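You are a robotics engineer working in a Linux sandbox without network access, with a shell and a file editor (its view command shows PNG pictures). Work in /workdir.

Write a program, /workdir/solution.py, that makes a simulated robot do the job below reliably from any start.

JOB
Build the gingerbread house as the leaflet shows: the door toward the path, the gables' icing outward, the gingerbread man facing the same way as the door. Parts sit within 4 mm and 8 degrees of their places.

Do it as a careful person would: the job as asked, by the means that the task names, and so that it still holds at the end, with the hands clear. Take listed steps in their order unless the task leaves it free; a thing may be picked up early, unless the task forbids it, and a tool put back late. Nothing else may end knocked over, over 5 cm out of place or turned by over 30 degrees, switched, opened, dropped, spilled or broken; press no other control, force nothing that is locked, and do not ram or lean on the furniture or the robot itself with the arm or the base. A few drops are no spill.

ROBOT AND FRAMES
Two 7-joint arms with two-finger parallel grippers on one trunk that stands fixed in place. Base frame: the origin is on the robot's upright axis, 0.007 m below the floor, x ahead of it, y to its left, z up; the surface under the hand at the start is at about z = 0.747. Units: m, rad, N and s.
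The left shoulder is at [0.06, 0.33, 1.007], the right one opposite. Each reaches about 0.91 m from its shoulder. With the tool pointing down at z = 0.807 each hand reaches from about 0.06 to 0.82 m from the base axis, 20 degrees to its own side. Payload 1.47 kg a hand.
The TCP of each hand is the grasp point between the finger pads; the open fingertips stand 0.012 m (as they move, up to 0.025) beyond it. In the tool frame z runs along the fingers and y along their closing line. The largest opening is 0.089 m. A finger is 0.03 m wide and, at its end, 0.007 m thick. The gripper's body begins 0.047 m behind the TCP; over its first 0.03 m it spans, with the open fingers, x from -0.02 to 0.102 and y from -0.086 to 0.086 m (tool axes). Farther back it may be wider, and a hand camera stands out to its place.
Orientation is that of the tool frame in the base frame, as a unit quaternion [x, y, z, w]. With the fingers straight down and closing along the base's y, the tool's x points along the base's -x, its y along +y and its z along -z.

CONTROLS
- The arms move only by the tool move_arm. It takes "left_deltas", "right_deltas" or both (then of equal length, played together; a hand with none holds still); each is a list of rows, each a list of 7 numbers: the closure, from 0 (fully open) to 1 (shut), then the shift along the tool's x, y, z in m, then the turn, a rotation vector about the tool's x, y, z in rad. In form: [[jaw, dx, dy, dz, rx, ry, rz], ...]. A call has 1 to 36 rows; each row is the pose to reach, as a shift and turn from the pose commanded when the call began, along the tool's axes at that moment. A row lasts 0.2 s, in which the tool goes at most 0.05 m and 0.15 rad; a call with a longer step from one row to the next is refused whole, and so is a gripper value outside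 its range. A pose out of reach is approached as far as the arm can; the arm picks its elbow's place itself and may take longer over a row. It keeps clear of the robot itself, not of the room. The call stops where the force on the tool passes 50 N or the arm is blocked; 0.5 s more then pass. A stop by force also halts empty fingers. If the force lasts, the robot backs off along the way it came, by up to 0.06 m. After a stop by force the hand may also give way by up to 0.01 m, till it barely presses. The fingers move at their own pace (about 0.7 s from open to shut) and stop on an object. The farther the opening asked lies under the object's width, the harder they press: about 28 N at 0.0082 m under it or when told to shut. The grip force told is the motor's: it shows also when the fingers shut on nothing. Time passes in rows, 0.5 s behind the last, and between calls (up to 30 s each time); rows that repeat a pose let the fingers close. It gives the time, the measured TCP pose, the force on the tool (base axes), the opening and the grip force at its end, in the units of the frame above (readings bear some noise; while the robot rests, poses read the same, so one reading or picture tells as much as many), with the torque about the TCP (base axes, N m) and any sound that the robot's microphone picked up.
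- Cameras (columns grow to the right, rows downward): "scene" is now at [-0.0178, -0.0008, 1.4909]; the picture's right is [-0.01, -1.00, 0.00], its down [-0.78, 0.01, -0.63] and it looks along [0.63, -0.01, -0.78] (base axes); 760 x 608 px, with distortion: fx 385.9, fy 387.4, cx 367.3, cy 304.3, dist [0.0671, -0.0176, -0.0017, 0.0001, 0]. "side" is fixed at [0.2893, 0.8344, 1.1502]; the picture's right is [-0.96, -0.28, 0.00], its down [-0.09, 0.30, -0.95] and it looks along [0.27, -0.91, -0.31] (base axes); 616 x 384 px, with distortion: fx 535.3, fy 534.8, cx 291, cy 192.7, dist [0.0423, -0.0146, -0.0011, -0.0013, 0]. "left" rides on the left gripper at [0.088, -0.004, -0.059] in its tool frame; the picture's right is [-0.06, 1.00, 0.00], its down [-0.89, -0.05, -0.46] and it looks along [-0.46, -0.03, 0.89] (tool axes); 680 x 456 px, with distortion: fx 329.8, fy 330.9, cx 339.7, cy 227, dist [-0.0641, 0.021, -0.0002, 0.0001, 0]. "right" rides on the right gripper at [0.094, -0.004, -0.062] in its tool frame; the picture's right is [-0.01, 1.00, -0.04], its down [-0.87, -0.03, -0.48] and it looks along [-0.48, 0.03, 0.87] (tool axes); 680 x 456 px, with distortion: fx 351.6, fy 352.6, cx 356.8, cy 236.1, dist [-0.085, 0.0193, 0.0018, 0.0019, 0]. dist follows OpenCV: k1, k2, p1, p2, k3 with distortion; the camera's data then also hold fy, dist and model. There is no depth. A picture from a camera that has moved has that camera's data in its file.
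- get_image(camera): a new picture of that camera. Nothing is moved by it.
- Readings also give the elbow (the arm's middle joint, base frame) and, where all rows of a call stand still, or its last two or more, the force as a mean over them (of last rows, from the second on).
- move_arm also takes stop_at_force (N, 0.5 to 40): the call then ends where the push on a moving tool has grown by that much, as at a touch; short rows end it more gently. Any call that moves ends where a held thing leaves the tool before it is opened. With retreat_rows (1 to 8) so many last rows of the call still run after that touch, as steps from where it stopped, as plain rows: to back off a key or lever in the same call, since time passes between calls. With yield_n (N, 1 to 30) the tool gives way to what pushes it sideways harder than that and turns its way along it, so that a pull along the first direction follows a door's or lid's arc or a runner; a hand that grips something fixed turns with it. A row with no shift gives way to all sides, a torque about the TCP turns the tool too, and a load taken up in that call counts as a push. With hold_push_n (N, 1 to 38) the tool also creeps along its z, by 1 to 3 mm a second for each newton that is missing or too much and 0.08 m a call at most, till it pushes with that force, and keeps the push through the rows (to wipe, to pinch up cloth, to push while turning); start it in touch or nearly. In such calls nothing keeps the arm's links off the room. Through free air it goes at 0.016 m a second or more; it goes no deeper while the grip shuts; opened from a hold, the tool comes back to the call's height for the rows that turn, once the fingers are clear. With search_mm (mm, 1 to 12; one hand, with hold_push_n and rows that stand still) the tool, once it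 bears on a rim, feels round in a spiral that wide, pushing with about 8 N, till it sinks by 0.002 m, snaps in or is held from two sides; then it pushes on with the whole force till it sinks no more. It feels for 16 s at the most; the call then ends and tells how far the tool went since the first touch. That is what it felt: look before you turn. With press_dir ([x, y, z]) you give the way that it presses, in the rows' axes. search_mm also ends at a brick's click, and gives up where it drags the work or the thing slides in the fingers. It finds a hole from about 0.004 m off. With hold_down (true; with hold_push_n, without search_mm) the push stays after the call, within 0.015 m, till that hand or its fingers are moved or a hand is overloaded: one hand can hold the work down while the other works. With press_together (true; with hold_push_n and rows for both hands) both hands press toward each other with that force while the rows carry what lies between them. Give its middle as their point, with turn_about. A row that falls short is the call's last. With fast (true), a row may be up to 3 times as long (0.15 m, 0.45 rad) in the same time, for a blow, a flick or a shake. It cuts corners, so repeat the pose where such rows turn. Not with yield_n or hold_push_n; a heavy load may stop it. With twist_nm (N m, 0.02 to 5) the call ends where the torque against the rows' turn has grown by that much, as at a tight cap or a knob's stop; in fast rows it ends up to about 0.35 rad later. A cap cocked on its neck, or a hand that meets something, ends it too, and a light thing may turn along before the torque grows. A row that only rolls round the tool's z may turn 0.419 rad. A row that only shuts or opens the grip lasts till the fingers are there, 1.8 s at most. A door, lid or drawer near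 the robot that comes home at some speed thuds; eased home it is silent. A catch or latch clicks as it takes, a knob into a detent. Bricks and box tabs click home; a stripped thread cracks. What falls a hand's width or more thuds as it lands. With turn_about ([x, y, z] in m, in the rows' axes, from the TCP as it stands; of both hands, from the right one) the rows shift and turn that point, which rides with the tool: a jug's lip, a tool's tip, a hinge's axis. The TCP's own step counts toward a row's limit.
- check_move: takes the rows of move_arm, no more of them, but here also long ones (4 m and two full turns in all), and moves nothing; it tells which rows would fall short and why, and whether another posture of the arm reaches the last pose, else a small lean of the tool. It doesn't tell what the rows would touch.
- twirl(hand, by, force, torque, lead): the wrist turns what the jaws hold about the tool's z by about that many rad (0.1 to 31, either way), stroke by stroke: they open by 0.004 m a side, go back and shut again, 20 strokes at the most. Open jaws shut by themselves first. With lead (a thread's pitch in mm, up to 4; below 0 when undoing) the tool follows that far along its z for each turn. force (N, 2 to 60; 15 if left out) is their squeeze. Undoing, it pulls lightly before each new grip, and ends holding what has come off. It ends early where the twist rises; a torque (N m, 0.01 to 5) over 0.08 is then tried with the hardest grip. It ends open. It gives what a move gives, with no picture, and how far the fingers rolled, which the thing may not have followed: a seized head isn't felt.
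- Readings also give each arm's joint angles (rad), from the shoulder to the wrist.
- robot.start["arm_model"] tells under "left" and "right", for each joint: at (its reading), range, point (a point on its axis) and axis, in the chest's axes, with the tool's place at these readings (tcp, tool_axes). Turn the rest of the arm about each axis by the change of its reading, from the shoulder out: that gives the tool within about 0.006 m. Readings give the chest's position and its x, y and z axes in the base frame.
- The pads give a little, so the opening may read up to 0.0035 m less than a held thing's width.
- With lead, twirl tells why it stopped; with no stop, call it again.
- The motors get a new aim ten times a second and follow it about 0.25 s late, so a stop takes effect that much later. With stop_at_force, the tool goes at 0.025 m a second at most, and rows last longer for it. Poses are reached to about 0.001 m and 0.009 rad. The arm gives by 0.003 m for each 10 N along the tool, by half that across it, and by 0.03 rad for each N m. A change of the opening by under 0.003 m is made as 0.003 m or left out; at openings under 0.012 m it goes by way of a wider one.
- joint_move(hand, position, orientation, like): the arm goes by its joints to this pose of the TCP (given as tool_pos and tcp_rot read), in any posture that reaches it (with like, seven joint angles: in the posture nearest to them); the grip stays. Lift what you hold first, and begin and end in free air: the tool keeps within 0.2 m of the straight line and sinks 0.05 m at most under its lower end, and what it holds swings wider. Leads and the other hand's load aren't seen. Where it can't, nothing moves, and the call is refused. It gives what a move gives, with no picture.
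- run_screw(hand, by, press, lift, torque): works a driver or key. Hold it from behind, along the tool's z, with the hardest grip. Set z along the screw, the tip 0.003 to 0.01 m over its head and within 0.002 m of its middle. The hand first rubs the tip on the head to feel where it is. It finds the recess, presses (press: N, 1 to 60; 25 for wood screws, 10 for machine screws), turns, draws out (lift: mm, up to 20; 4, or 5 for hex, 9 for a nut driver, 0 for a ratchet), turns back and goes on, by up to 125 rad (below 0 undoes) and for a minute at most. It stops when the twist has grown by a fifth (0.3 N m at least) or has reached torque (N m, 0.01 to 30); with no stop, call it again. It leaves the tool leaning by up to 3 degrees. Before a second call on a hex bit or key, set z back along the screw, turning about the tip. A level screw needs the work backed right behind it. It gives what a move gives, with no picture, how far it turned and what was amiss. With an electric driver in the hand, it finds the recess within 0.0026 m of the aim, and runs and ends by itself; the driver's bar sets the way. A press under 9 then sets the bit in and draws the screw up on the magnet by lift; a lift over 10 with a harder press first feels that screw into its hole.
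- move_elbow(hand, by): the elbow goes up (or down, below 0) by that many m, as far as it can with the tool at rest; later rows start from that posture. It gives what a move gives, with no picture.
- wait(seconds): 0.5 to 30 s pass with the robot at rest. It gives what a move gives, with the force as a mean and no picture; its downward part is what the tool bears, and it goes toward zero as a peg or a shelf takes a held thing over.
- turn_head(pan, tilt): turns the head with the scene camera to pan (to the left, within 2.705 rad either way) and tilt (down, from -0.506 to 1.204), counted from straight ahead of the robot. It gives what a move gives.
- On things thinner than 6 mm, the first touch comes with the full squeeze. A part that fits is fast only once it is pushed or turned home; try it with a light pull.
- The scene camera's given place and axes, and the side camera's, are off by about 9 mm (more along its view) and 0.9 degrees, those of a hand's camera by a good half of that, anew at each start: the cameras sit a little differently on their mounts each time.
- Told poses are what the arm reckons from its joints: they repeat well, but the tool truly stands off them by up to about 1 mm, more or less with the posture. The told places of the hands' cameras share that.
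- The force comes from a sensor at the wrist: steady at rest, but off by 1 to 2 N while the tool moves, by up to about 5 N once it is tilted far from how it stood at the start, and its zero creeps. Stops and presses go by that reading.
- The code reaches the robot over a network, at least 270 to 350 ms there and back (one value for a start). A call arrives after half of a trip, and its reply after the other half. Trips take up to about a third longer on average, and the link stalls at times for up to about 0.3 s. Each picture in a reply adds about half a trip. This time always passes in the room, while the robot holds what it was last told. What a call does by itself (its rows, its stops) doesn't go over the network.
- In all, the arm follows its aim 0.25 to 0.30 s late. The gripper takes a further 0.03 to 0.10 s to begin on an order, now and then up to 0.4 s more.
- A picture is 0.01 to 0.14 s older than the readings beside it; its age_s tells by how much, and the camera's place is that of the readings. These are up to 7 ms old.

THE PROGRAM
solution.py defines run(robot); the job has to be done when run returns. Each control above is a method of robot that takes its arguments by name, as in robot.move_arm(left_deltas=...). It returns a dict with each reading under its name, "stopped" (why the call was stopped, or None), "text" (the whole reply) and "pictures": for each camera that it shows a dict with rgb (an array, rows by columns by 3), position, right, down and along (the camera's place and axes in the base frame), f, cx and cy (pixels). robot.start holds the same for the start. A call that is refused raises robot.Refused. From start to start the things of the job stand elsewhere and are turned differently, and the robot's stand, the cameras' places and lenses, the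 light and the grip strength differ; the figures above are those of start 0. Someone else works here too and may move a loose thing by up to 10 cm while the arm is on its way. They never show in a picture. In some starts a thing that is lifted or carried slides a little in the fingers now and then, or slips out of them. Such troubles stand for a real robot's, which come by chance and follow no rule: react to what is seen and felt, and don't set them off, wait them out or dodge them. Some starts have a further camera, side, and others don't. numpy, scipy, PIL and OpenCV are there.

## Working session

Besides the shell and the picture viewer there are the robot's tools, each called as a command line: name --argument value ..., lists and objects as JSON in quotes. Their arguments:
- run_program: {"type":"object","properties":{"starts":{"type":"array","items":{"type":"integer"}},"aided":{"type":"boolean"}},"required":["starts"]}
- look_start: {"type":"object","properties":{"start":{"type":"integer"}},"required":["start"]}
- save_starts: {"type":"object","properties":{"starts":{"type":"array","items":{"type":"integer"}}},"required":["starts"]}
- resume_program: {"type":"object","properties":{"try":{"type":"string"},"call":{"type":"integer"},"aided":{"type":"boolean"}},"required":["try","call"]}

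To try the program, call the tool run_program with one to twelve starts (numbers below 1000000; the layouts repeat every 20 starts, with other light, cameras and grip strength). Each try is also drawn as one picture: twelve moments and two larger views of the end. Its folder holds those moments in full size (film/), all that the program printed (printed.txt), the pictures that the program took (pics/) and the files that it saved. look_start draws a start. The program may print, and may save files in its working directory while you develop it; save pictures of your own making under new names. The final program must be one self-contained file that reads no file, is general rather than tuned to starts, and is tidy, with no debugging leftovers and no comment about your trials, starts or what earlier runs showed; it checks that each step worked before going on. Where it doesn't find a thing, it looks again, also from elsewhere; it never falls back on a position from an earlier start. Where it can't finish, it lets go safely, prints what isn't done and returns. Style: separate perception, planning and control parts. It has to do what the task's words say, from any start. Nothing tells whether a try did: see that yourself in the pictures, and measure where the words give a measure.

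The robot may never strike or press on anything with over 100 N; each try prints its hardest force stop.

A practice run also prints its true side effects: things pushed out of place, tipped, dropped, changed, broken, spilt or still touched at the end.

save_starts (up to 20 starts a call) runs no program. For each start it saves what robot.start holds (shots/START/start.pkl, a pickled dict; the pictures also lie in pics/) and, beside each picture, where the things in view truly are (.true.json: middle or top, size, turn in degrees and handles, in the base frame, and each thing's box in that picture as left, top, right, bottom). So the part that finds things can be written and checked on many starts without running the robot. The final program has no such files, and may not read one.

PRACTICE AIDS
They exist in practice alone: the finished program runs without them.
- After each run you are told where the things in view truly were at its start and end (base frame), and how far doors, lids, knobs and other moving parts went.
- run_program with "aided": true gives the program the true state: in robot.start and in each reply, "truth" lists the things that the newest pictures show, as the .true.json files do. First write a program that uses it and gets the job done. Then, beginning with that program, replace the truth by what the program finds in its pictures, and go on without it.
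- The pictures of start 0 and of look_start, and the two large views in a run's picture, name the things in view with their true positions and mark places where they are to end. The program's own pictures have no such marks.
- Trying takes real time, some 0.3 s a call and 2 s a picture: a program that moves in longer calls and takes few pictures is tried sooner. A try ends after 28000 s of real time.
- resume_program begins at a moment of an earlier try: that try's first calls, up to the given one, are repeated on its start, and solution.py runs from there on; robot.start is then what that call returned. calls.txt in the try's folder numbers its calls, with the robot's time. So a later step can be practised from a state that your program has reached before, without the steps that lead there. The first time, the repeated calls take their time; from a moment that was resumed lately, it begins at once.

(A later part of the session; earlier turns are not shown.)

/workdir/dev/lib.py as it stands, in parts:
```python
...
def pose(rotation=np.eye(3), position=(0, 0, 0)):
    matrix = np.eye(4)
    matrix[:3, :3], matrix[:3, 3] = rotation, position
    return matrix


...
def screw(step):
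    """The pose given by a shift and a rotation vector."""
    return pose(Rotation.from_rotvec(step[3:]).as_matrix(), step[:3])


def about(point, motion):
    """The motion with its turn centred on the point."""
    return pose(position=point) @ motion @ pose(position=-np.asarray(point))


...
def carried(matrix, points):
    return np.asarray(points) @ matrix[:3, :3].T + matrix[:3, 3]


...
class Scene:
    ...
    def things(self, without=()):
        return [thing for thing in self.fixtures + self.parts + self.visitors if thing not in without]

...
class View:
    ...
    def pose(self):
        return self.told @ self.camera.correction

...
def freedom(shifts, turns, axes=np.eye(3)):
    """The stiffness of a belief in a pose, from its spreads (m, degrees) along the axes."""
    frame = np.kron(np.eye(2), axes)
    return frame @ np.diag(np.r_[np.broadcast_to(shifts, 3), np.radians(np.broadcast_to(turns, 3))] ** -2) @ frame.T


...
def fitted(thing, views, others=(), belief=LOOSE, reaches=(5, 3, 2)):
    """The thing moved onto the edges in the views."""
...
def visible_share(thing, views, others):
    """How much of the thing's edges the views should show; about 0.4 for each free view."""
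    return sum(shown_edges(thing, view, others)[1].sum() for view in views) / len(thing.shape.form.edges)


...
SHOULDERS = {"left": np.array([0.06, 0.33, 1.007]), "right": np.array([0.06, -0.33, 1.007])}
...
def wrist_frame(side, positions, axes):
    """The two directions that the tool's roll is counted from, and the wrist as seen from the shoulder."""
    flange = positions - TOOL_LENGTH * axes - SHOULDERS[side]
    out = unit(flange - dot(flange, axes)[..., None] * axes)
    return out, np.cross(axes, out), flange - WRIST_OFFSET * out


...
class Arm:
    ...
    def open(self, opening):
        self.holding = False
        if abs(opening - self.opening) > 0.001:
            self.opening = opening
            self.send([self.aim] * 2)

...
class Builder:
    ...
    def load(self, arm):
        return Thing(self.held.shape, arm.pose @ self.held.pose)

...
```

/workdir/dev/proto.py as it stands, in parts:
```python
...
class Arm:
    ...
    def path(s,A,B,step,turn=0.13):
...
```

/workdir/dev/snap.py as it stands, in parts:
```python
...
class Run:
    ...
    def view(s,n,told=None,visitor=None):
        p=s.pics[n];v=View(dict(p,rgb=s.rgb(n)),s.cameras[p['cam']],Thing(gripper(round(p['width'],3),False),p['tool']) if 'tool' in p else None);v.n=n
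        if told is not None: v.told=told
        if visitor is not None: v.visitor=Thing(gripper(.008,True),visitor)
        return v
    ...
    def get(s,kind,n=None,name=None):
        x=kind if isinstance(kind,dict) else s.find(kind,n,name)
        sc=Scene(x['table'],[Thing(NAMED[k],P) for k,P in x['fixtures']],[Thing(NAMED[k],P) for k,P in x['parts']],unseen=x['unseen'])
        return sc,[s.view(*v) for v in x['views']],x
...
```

```bash
cd /workdir && n=$(grep -m1 "===== 6" runs/030_start25/log.txt | cut -d' ' -f1); m=$(grep -m1 "===== 7" runs/030_start25/log.txt | cut -d' ' -f1); awk -v n=$n -v m=$m '$1>=n && $1<=m' runs/030_start25/log.txt | grep -v "refit [^c]" | grep -v untwist| sed 's/ q\[.*//' | cut -c1-150
```

```text
327 679 fixture house base 8 0.99 [-1.1 0.3 -0.4][ 0. -0. -0.]
327 679 scan [515.8 3.6 736.4] 8 lost []
327 679 ===== 6 chimney
331 696 veto left row 12: the arm would meet the other arm
332 696 veto left row 15: the arm would meet the other arm
333 696 plan left chimney w26 pen0.0 cost 5.4 tilt 14>75 from [ 284.4 -335.7 753.1] 15s
337 706 refit chimney 1 0.74 [-0. 0.5 -0.8][ 0.2 -0. -0.1] T-me [ 0.1 -1.2 0.1] tilt 89/88.6
339 708 refit chimney 1 0.66 [-0. -0. -0.2][-0.3 -0.1 -0.1] T-me [ 0.1 -1.1 0.3] tilt 89/88.5
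341 714 close True 0.0265 21.2
345 739 carry ok [506.2 64.5 921.3]
346 739 base False 0.00 [-0. -0. -0.][0. 0. 0.]
346 739 fixture house base 1 0.00 [-0. -0. -0.][ 0. -0. 0.]
346 739 TROUBLE the base is not where it was
351 762 carry ok [301.2 37.8 813.7]
352 762 hand 1 0.85 [ 1.2 -0. 0.5][-0.4 -2.1 -0.1] T-me [-2.1 -0.9 -0.1] tilt 91/88.0
355 766 hand 1 0.77 [-0.1 0. -0. ][-0. 0. -0.] T-me [-2.1 0. 0.5] tilt 93/90.0
357 772 lower -0.9 err [0.9 0.3 0.6][-0.1 0. -0. ]
388 824 fixture house base 8 0.97 [ 0.5 -0.6 0.3][-0. -0. 0.1]
388 824 refit chimney 8 0.68 [-0.3 1.1 0.8][ 0.6 0.3 -0.2] T-me [ 0.1 -0.3 -0.2] tilt 89/90.3
388 824 scan [310. 45. 736.4] 8 lost []
388 824 ===== 6 chimney
389 824 plan left chimney w26 pen0.0 cost 1.2 tilt 45>45 from [310. 43.7 753.1] 8s
393 836 refit chimney 1 0.76 [-0. 0.8 -0.3][-0.3 0.2 -0.1] T-me [ 0.1 -1.1 0.1] tilt 89/90.4
395 839 refit chimney 1 0.77 [ 0. 0.1 -0. ][ 0.1 0.1 -0. ] T-me [ 0.1 -1.2 0.1] tilt 89/90.5
397 844 close True 0.026 16.3
401 862 carry ok [506.6 55.7 932.1]
402 862 base False 0.00 [-0. -0. -0.][-0. 0. -0.]
402 862 fixture house base 1 0.03 [ -0.4 -13.9 -0.4][0. 0. 2.]
402 862 TROUBLE the base is not where it was
407 885 carry ok [288.7 37.6 805.3]
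408 885 hand 1 0.73 [-13.7 0.1 -4.9][-0.1 -5. -0.1] T-me [14.2 0.9 3. ] tilt 89/95.3
411 888 hand 1 0.75 [ 0.1 -0. 0. ][ 0. -0. 0.] T-me [14.3 1.2 3.4] tilt 84/90.1
413 896 TROUBLE nothing bears it
417 901 veto left row 18: joint 6, 7 at its end
418 901 veto left row 18: joint 6, 7 at its end
419 901 veto left row 20: joint 6, 7 at its end
420 901 veto left row 21: joint 6, 7 at its end
420 901 TROUBLE the left arm found no way
421 901 veto left row 18: joint 6, 7 at its end
422 901 veto left row 18: joint 6, 7 at its end
423 901 veto left row 21: joint 6, 7 at its end
424 901 veto left row 22: joint 6, 7 at its end
424 901 TROUBLE the left arm found no way
425 901 veto left row 18: joint 6, 7 at its end
426 901 veto left row 18: joint 6, 7 at its end
427 901 veto left row 20: joint 6, 7 at its end
428 901 veto left row 22: joint 6, 7 at its end
428 901 TROUBLE the left arm found no way
447 929 veto left row 24: joint 3, 7 at its end
448 929 veto left row 5: the arm would meet the other arm
449 929 veto left row 2: the arm would meet the other arm
450 929 veto left row 6: the arm would meet the other arm
450 929 TROUBLE the left arm found no way
451 929 veto left row 24: joint 3, 7 at its end
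452 929 veto left row 4: the arm would meet the other arm
453 929 veto left row 2: the arm would meet the other arm
454 929 veto left row 6: the arm would meet the other arm
454 929 TROUBLE the left arm found no way
455 929 veto left row 23: joint 3, 7 at its end
456 929 veto left row 4: the arm would meet the other arm
457 929 veto left row 2: the arm would meet the other arm
458 929 veto left row 6: the arm would meet the other arm
458 929 TROUBLE the left arm found no way
459 929 veto left row 23: joint 3, 7 at its end
460 929 veto left row 5: the arm would meet the other arm
461 929 veto left row 2: the arm would meet the other arm
462 929 veto left row 7: the arm would meet the other arm
462 929 TROUBLE the left arm found no way
463 929 veto left row 22: joint 3, 7 at its end
463 929 TROUBLE the left arm found no way
464 929 veto left row 23: joint 3, 7 at its end
465 929 veto left row 5: the arm would meet the other arm
466 929 veto left row 2: the arm would meet the other arm
467 929 veto left row 7: the arm would meet the other arm
467 929 TROUBLE the left arm found no way
470 941 fixture house base 7 0.99 [ 0.7 0.5 -0.3][ 0. -0. -0.]
470 941 scan [310. 45.2 736.4] 7 lost []
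470 941 stage (0.0025, None) 4s
470 941 stage (0.0025, (0, 1)) 8s
470 941 found chimney [308. 43.6 752.3] up [-1.0, -0.0, 0.01] 0.79 0.00
470 941 ===== 6 chimney
471 941 veto left row 7: joint 6, 7 at its end
472 941 veto left row 13: the arm would meet the robot's body
473 941 veto left row 10: the arm would meet the robot's body
474 941 veto left row 7: the arm would meet the robot's body
474 941 TROUBLE the left arm found no way
480 964 plan left chimney w26 pen0.1 cost 1.4 tilt 60>30 from [308. 43.6 752.3] 19s
483 971 refit chimney 1 0.55 [ 0. -0.2 0.2][-0.4 0.1 0. ] T-me [-0.7 -1.2 -0.7] tilt 89/89.8
485 974 refit chimney 1 0.61 [ 0. -0.1 0. ][-0.4 0.1 -0. ] T-me [-0.7 -1.1 -0.7] tilt 89/89.9
487 979 close True 0.026 16.9
489 981 veto left row 7: the arm would meet the robot's body
491 997 carry ok [507.4 56. 931.8]
492 997 base True 1.11 [-0.3 0.8 -0. ][ 0. -0. -0.2]
492 997 hand 1 0.88 [ 1.2 -0. -0.3][0.1 0.3 0. ] T-me [ 0.1 0.7 -0.9] tilt 1/0.4
495 1001 base True 1.25 [-0. -0.3 0. ][0. 0. 0.]
495 1001 hand 1 0.79 [ 0. -0.1 -0. ][ 0. -0. -0.] T-me [-0.4 1.1 -0.8] tilt 1/0.4
497 1007 lower 1.7 err [ 0.3 -0.6 1.7][-0. 0.1 0.1]
503 1015 base True 1.34 [-0.1 0. 0.1][-0. 0. 0.]
503 1015 refit chimney 2 0.92 [-0.1 -0.8 1. ][-0. -0.3 -0.6] T-me [ 0.4 0.1 -0.1] tilt 0/0.3
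503 1015 ===== 7 gingerbread man
```

```bash
cd /workdir/dev && cat > /tmp/b.py <<'E'
import sys; sys.path.insert(0,'/workdir/dev')
from snap import *
out=[]
for name in sys.argv[1:]:
    r=Run(name);cache={}
    for x in r.snaps:
        if x['kind']=='refit' and len(x['views'])>1:
            if x['n'] not in cache: cache={x['n']:[r.view(*v) for v in x['views']]}
            V=cache[x['n']];sc,_,_=r.get(dict(x,views=[]))
            p=min((p for p in sc.parts if p.shape.name==x['name']),key=lambda p:np.abs(p.pose-x['pose']).sum());O=sc.things([p])
            f=fitted(p,V,O,freedom(0.001,(0.7,0.7,1.5)),(4,3,2))
            print(name,x['n'],x['name'].split()[-1],len(V),'%.2f %.2f'%(visible_share(p,V,O),f.score),flush=True)
E
export OMP_NUM_THREADS=1; (python3 /tmp/b.py 030_start37 030_start28 030_start39 030_start30 030_start25 027_start0 > /tmp/s0.txt & python3 /tmp/b.py 030_start31 030_start32 030_start33 030_start36 027_start2 027_start4 030_start27 > /tmp/s1.txt; wait); cat /tmp/s?.txt | wc -l; cat /tmp/s?.txt | awk '$6<0.66' | sort -k5,5n; echo; cat /tmp/s?.txt | awk '$4>2 && $5<0.5' | sort -k5,5n | head -30
```

```text
834
027_start2 382 gable 2 0.10 0.65
027_start4 393 gable 2 0.10 0.64
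030_start27 313 gable 2 0.10 0.49
030_start33 344 gable 2 0.10 0.48
027_start2 409 gable 2 0.11 0.47
030_start25 299 gable 2 0.11 0.65
030_start30 368 gable 2 0.11 0.56
030_start33 290 gable 2 0.11 0.43
030_start33 290 gable 2 0.11 0.55
030_start36 283 gable 2 0.11 0.63
030_start39 280 gable 2 0.11 0.60
027_start2 327 gable 2 0.12 0.47
030_start27 288 gable 2 0.12 0.63
030_start25 299 gable 2 0.13 0.57
027_start0 479 wall 8 0.15 0.56
030_start28 296 wall 2 0.17 0.34
030_start28 354 gable 2 0.17 0.62
030_start37 543 wall 8 0.17 0.42
030_start37 760 wall 8 0.17 0.38
030_start37 976 wall 8 0.17 0.36
030_start28 272 wall 2 0.22 0.63
030_start25 601 gable 2 0.24 0.59
030_start39 505 wall 8 0.30 0.61
030_start37 784 gable 8 0.32 0.63
030_start37 598 wall 8 0.47 0.49
030_start28 354 chimney 2 0.72 0.51
030_start39 304 chimney 2 0.72 0.56
030_start27 313 chimney 2 0.75 0.42
030_start37 708 panel 2 0.76 0.58
030_start37 284 panel 2 0.77 0.58
030_start37 924 panel 2 0.77 0.56
027_start4 369 panel 2 0.78 0.49
030_start28 296 panel 2 0.79 0.65
027_start2 296 panel 2 0.80 0.42
030_start39 280 panel 2 0.80 0.61
030_start30 343 panel 2 0.81 0.52
030_start25 276 panel 2 0.82 0.52
030_start25 299 panel 2 0.83 0.61
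030_start31 288 panel 2 0.83 0.55
030_start37 260 panel 2 0.83 0.49
027_start4 393 panel 2 0.84 0.56
030_start33 290 panel 2 0.84 0.63
030_start36 255 panel 2 0.84 0.59
030_start27 288 panel 2 0.85 0.63
030_start36 283 panel 2 0.87 0.41
027_start4 509 man 8 1.95 0.27
027_start4 509 tree 8 2.08 0.54
027_start4 678 chimney 8 2.64 0.32
027_start4 235 gable 8 2.71 0.11
030_start37 899 wall 8 2.81 0.59
030_start39 505 chimney 8 2.82 0.62
030_start37 683 wall 8 2.88 0.48
030_start37 868 wall 8 3.03 0.40
027_start4 235 wall 8 3.14 0.25
027_start4 235 wall 8 3.77 0.28

027_start0 479 wall 8 0.15 0.56
030_start37 543 wall 8 0.17 0.42
030_start37 760 wall 8 0.17 0.38
030_start37 976 wall 8 0.17 0.36
030_start31 314 wall 8 0.22 0.79
027_start2 434 wall 8 0.26 0.86
027_start4 678 wall 8 0.27 1.06
027_start4 729 wall 8 0.27 1.09
030_start37 543 wall 8 0.27 0.78
030_start28 324 wall 8 0.28 0.93
030_start31 527 wall 8 0.28 0.95
030_start25 327 wall 8 0.29 1.13
027_start2 622 wall 8 0.30 0.89
030_start33 317 wall 8 0.30 1.11
030_start37 1000 gable 8 0.30 0.68
030_start39 505 wall 8 0.30 0.61
027_start2 354 wall 8 0.31 1.03
027_start4 678 wall 8 0.31 1.03
027_start4 729 wall 8 0.31 1.07
030_start27 337 wall 8 0.31 0.96
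030_start30 569 wall 8 0.31 0.90
030_start33 560 wall 8 0.31 0.87
030_start37 598 wall 8 0.31 0.72
030_start37 760 wall 8 0.31 0.74
030_start37 976 wall 8 0.31 0.74
027_start0 479 wall 8 0.32 1.17
030_start27 545 wall 8 0.32 0.93
030_start28 520 wall 8 0.32 0.91
030_start30 569 wall 8 0.32 1.04
030_start33 372 wall 8 0.32 0.85
```

```bash
cd /workdir; awk '($1==92 || $1==135 || $1==208 || $1==235 || $1==482 || $1==509|| $1==678)' runs/027_start4/log.txt | grep -v "untwist\|stage" | sed 's/ q\[.*//' | cut -c1-140; grep "refit chimney" runs/027_start4/log.txt | cut -c1-140
```

```text
92 163 fixture rack board 8 0.89 [-5.3 -1.2 -0.4][-0. 0. -0.7]
92 163 scan [543.6 204. 755.3] 8 lost []
92 163 found roof panel [ 467.6 -281.9 769.1] up [0.0, 0.0, 1.0] 1.25 0.00
92 163 found roof panel [ 616. -284.6 768.8] up [0.0, 0.01, 1.0] 1.20 0.00
92 163 found peppermint stick [ 614.7 -368.9 782.3] up [-0.0, -0.01, 1.0] 1.11 0.00
92 163 found peppermint stick [ 524.3 -391.2 782.5] up [-0.01, -0.0, 1.0] 0.97 0.00
92 163 found window gable [655.6 182.3 807.2] up [0.0, 0.0, 1.0] 1.17 19.84
92 163 found door gable [592.3 197.7 807.4] up [-0.0, -0.0, 1.0] 1.13 36.23
92 163 found side wall [535.6 211.4 789.1] up [0.0, 0.01, 1.0] 1.07 124.26
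92 163 found side wall [483.2 224.2 789.2] up [-0.0, 0.01, 1.0] 1.08 157.20
92 163 found tree [422.1 196. 792.4] up [-0.01, -0.01, 1.0] 1.12 0.00
92 163 found gingerbread man [442.1 277.5 789.2] up [0.0, -0.01, 1.0] 1.18 39.49
92 163 found chimney [ 428.8 -450.7 759.8] up [0.01, -1.0, -0.01] 0.86 0.00
92 163 ===== 0 door gable
135 270 fixture house base 8 1.03 [-0.2 -0.1 0. ][-0. 0. 0.2]
135 270 scan [602.2 -1.8 746.3] 8 lost []
135 270 found door gable [614.2 61. 766.9] up [0.03, 0.94, -0.33] 0.98 0.00
135 270 ===== 0 door gable
208 438 refit window gable 1 0.14 [0. 0.2 0. ][-0. 0. 0.1] T-me [ 29.7 -10.3 0.8] tilt 14/0.0
208 438 TROUBLE it is not where it was
235 475 fixture rack board 8 1.13 [-15. -1.5 0.3][-0. 0. 5.8]
235 475 refit window gable 8 0.11 [-0.1 0.4 0.3][ 0.2 -0. 0. ] T-me [ 29.8 -10.4 0.6] tilt 14/0.2
235 475 refit side wall 8 1.07 [12.7 1.4 0.2][-1. 0.1 5.7] T-me [ 0. -0.5 0.7] tilt 0/0.5
235 475 refit side wall 8 1.02 [7.5 0.7 0.6][-0.7 -0.1 5.7] T-me [ 0.4 -0.7 0.1] tilt 0/0.4
235 475 scan [655.6 182.3 746.3] 8 lost ['window gable']
235 475 found window gable [671.2 209. 806.6] up [-0.0, 0.24, 0.97] 1.00 0.00
235 475 ===== 1 window gable
482 1002 refit gingerbread man 1 0.23 [-0.2 -0.3 0. ][-0. -0. -0.2] T-me [2.6 5.1 0.8] tilt 0/0.5
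482 1002 TROUBLE it is not where it was
509 1042 fixture rack board 8 1.28 [ 0.2 -0.5 -0.1][-0. -0. 0.2]
509 1042 refit tree 8 1.21 [ 2.5 -3.4 -0.3][0.5 0.3 5.5] T-me [ 0.6 -0.9 1. ] tilt 0/0.6
509 1042 refit gingerbread man 8 0.93 [1.9 5.6 0.1][0.2 0.2 6.2] T-me [ 0.4 -0.9 0.7] tilt 0/0.3
509 1042 scan [442.1 277.5 746.3] 8 lost []
509 1042 ===== 7 gingerbread man
678 1426 fixture house base 8 1.04 [-0.4 0.6 0.1][-0. -0. 0.3]
678 1426 refit door gable 8 0.97 [ 0.8 -0.2 -0.2][ 0.1 -0.1 0. ] T-me [0.3 1. 0.9] tilt 0/0.1
678 1426 refit window gable 8 0.80 [-0.2 0.1 -0.7][-0. 0.1 -0.6] T-me [-0.5 -1.3 0.6] tilt 0/0.3
678 1426 refit side wall 8 1.03 [ 0.2 -0.1 -0.3][ 0.1 -0. -0.1] T-me [ 1. -0.4 1.3] tilt 0/0.4
678 1426 refit side wall 8 1.06 [-0. 0. -0.2][-0. 0.1 0. ] T-me [ 1.2 -0.1 1.5] tilt 0/0.3
678 1426 refit roof panel 8 0.92 [0.2 0. 1. ][ 0. -0.1 0.1] T-me [-1. -1.3 0.3] tilt 35/35.2
678 1426 refit roof panel 8 0.88 [-0.3 0.2 0.3][ 0. -0.2 -0.1] T-me [0.6 0.6 1.3] tilt 35/34.9
678 1426 refit chimney 8 0.75 [0.1 5.4 0. ][-0.8 0.1 0.2] T-me [-1.2 -0.9 1.3] tilt 0/0.7
678 1426 refit gingerbread man 8 1.02 [-0.2 -0.1 -0.1][0. 0. 0.1] T-me [0.6 1. 1.1] tilt 0/0.1
678 1426 refit tree 8 1.25 [-0. -0.1 -0.4][-0.1 -0. -0.2] T-me [0.1 2. 1.2] tilt 0/0.2
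678 1426 refit peppermint stick 8 0.91 [-0.1 -0.4 -0. ][ 0. 0. -0.] T-me [1.1 0.6 0.4] tilt 0/0.1
678 1426 refit peppermint stick 8 0.90 [-0.2 -0.1 -0. ][-0.1 -0. -0. ] T-me [1.4 0.3 0.3] tilt 0/0.1
678 1426 scan [638.8 -65.8 746.3] 8 lost []
678 1426 ===== 6 chimney
398 879 refit chimney 1 0.47 [-0.2 -0. 0.2][-0.1 -0.2 -0. ] T-me [-0.5 -0.3 1.4] tilt 89/90.8
424 919 refit chimney 8 0.81 [-0.1 0. -0. ][-0. 0.1 0.3] T-me [-0.7 -0.3 1.6] tilt 89/90.7
428 927 refit chimney 1 0.86 [-0.4 -0. -0.5][ 0. -0.4 0. ] T-me [-0.3 -0.2 2.1] tilt 89/90.7
430 930 refit chimney 1 0.83 [-0. 0. -0.][-0. -0.1 0. ] T-me [-0.2 -0.2 2.1] tilt 89/90.7
469 975 refit chimney 1 0.32 [-0.3 -0. -0. ][-0. -0.1 0.1] T-me [-1. 4.7 1.2] tilt 0/0.1
678 1426 refit chimney 8 0.75 [0.1 5.4 0. ][-0.8 0.1 0.2] T-me [-1.2 -0.9 1.3] tilt 0/0.7
686 1454 refit chimney 1 0.82 [ 0.8 -0.1 0. ][0. 0.1 0.1] T-me [-2. -0.8 1.3] tilt 0/0.7
688 1456 refit chimney 1 0.66 [ 0.4 -0.2 0. ][ 0.1 0.2 -0.2] T-me [-2.4 -0.6 1.3] tilt 0/0.7
705 1486 refit chimney 2 0.94 [-1. -0.2 0.5][ 0.1 -0. 0.3] T-me [-0.3 -1.4 0.8] tilt 1/0.1
729 1519 refit chimney 8 0.71 [ 0.3 -0. -0.6][ 0.1 -0.4 -0.1] T-me [-0.5 -1.3 1.5] tilt 1/0.5
```

```bash
cd /workdir; cat > dev/track.py <<'E'
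import pickle,sys,numpy as np
r=pickle.load(open(f'/workdir/runs/{sys.argv[1]}/rec.pkl','rb'));last={}
for n,name,kw,rep in r['rec']:
    for t in (rep.get('truth') or []) if name=='get_image' else []:
        if t['name'] in sys.argv[2:]:
            v=np.r_[np.array(t['centre'])*1e3,t['yaw'],t.get('tilt',0)];o=last.get(t['name'])
            if o is None or np.abs(v-o[1])[:3].max()>1.5: print(o and o[0],'->',n,t['name'],v)
            last[t['name']]=(n,v)
E
python3 dev/track.py 027_start4 "window gable" "gingerbread board" "gingerbread chimney"; awk '$1>=430 && $1<=470' runs/027_start4/log.txt | grep -v "veto\|TROUBLE" | cut -c1-150;  awk '$1>=424 && $1<=430' runs/027_start4/log.txt | grep plan
```

```text
None -> 10 window gable [656. 182. 808.  77.   0.]
None -> 10 gingerbread chimney [ 430. -452.  760. -162.   89.]
None -> 14 gingerbread board [ 545.  209.  757. -104.    0.]
158 -> 163 window gable [672. 209. 808.  82.  14.]
158 -> 163 gingerbread board [546. 224. 757. -98.   0.]
244 -> 252 window gable [705. -69. 847.  88.   0.]
253 -> 256 window gable [704. -67. 827.  88.   1.]
257 -> 262 window gable [704. -68. 809.  88.   0.]
430 -> 437 gingerbread chimney [654. -66. 920. -91.   1.]
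437 -> 440 gingerbread chimney [655. -66. 900. -91.   0.]
440 -> 445 gingerbread chimney [650. -67. 883. -92.   0.]
688 -> 694 gingerbread chimney [655. -68. 919. -92.   1.]
694 -> 697 gingerbread chimney [656. -67. 900. -91.   2.]
697 -> 702 gingerbread chimney [656. -67. 883. -92.   1.]
430 930 refit chimney 1 0.83 [-0. 0. -0.][-0. -0.1 0. ] T-me [-0.2 -0.2 2.1] tilt 89/90.7
432 935 close True 0.032 16.0
436 960 carry ok [634.8 -65.1 930.5]
437 960 base True 1.43 [ 0.1 0.3 -0. ][-0. 0. -0.1]
437 960 hand 1 0.80 [ 0. 0.2 -0.6][-1.5 0.2 0.1] T-me [-0.6 -0.2 1.7] tilt 1/1.5
440 964 base True 1.45 [ 0. -0.2 -0. ][-0. -0. 0.]
440 964 hand 1 0.85 [-0. -2.8 -0.3][-7.6 0. -0. ] T-me [-0.3 2.5 1.8] tilt 0/7.7
442 971 lower 0.2 err [-0.3 -0.2 0.3][-0.3 0. -0.3] q[ 1.2 0.7 -0.7 1.7 2.5 -0.3 -1.7]
469 975 base True 1.34 [ 0.1 -0. -0.1][-0. 0. 0.]
469 975 refit chimney 1 0.32 [-0.3 -0. -0. ][-0. -0.1 0.1] T-me [-1. 4.7 1.2] tilt 0/0.1
469 975 refit roof panel 1 1.04 [0.8 0. 0.5][-0. 0. 0.] T-me [-1.4 -1. 0.6] tilt 35/35.3
469 975 refit roof panel 1 1.10 [ 0.2 -0. 0.1][-0.2 0.1 0.2] T-me [0.2 0.6 1.3] tilt 35/35.2
469 975 ===== 7 gingerbread man
425 919 plan right chimney w32 pen0.1 cost 4.4 tilt 31>60 from [ 428.9 -450.7 759.8] 4s q[-0.6 -0.2 0.1 2.3 0.1 1.2 2. ]
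```

```bash
cd /workdir/dev; cat > /tmp/b.py <<'E'
import sys; sys.path.insert(0,'/workdir/dev')
from snap import *
r=Run('027_start4');st=pickle.load(open('/workdir/shots/4/start.pkl','rb'));M=st['arm_model']['left']
def joints(M,q):
    T=np.eye(4);pts=[]
    for k in range(7):
        p=np.array(M['point'][k]);pts.append(carried(T,p));T=T@about(p,screw(np.r_[0,0,0,np.array(M['axis'][k])*(q[k]-M['at'][k])]))
    return np.array(pts)+(0,0,1.007)
for n,name,kw,rep in r.rec:
    if 148<=n<=168 and name=='move_arm' and 'left_deltas' in kw:
        P=pose(Rotation.from_quat(rep['left_tcp_rot']).as_matrix(),rep['left_tool_pos']);J=joints(M,rep['left_joint angles'])
        print(n,P[:3,3],'z',P[:3,2],'x',P[:3,0],'elbow',np.array(rep['left_elbow']),'J',*J[3:],'mine',wrist_frame('left',P[:3,3],P[:3,2])[2]+SHOULDERS['left'],np.array(rep['left_joint angles']))
print([n for n in r.pics if 148<n<170])
E
python3 /tmp/b.py | tr -s ' '; ls ../runs/027_start4/film | head -30
```

```text
148 [0.57 0.06 0.8 ] z [-0.13 -0.29 -0.95] x [-0.99 0.03 0.13] elbow [0.25 0.26 1.23] J [0.25 0.26 1.23] [0.53 0.14 1.05] [0.53 0.14 1.05] [0.59 0.1 0.95] mine [0.53 0.16 1.04] [ 0.34 0.57 0.05 1.76 0.4 0.86 -3.04]
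150 [ 0.46 -0.13 0.88] z [-0.64 -0.76 0. ] x [ 0.43 -0.36 0.83] elbow [0.32 0.25 1.12] J [0.32 0.25 1.12] [0.58 0.09 0.93] [0.58 0.09 0.93] [ 0.56 -0.01 0.88] mine [0.56 0.11 0.9 ] [ 0.26 1.01 0.26 1.37 1.21 1.64 -1.74]
156 [ 0.46 -0.13 0.86] z [-0.64 -0.77 0.03] x [ 0.44 -0.34 0.83] elbow [0.33 0.25 1.1 ] J [0.33 0.25 1.1 ] [0.58 0.1 0.91] [0.58 0.1 0.91] [ 0.56 -0.01 0.86] mine [0.56 0.11 0.88] [ 0.26 1.06 0.26 1.34 1.21 1.64 -1.78]
159 [ 0.46 -0.13 0.86] z [-0.64 -0.77 0.03] x [ 0.44 -0.34 0.83] elbow [0.33 0.25 1.1 ] J [0.33 0.25 1.1 ] [0.58 0.1 0.91] [0.58 0.1 0.91] [ 0.56 -0.01 0.86] mine [0.56 0.11 0.88] [ 0.26 1.06 0.26 1.34 1.21 1.64 -1.78]
160 [ 0.46 -0.13 0.85] z [-0.64 -0.77 0.03] x [ 0.44 -0.34 0.83] elbow [0.33 0.24 1.09] J [0.33 0.24 1.09] [0.58 0.1 0.9 ] [0.58 0.1 0.9 ] [ 0.56 -0.01 0.84] mine [0.57 0.11 0.86] [ 0.26 1.11 0.26 1.31 1.2 1.64 -1.78]
161 [ 0.46 -0.13 0.85] z [-0.64 -0.77 0.03] x [ 0.44 -0.34 0.83] elbow [0.33 0.24 1.09] J [0.33 0.24 1.09] [0.58 0.1 0.9 ] [0.58 0.1 0.9 ] [ 0.56 -0.01 0.84] mine [0.57 0.11 0.86] [ 0.26 1.11 0.26 1.31 1.2 1.64 -1.78]
162 [ 0.5 -0.09 0.85] z [-0.64 -0.76 0.03] x [ 0.44 -0.34 0.83] elbow [0.34 0.26 1.07] J [0.34 0.26 1.07] [0.62 0.14 0.89] [0.62 0.14 0.89] [0.6 0.03 0.84] mine [0.6 0.15 0.86] [ 0.2 1.18 0.24 1.18 1.15 1.73 -1.74]
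167 [ 0.36 -0.1 0.95] z [ 0.45 -0.17 -0.87] x [-0.61 -0.78 -0.16] elbow [0.09 0.29 1.3 ] J [0.08 0.29 1.3 ] [0.25 0.02 1.15] [0.25 0.02 1.15] [ 0.3 -0.07 1.08] mine [0.22 0.01 1.13] [ 0.63 -0.01 0.4 2.25 -0.59 0.57 -0.8 ]
[153, 154, 157, 158, 163, 168]
00_0s.png
01_37s.png
02_78s.png
03_142s.png
04_243s.png
05_357s.png
06_489s.png
07_700s.png
08_927s.png
09_1150s.png
10_1346s.png
11_1531s.png
```

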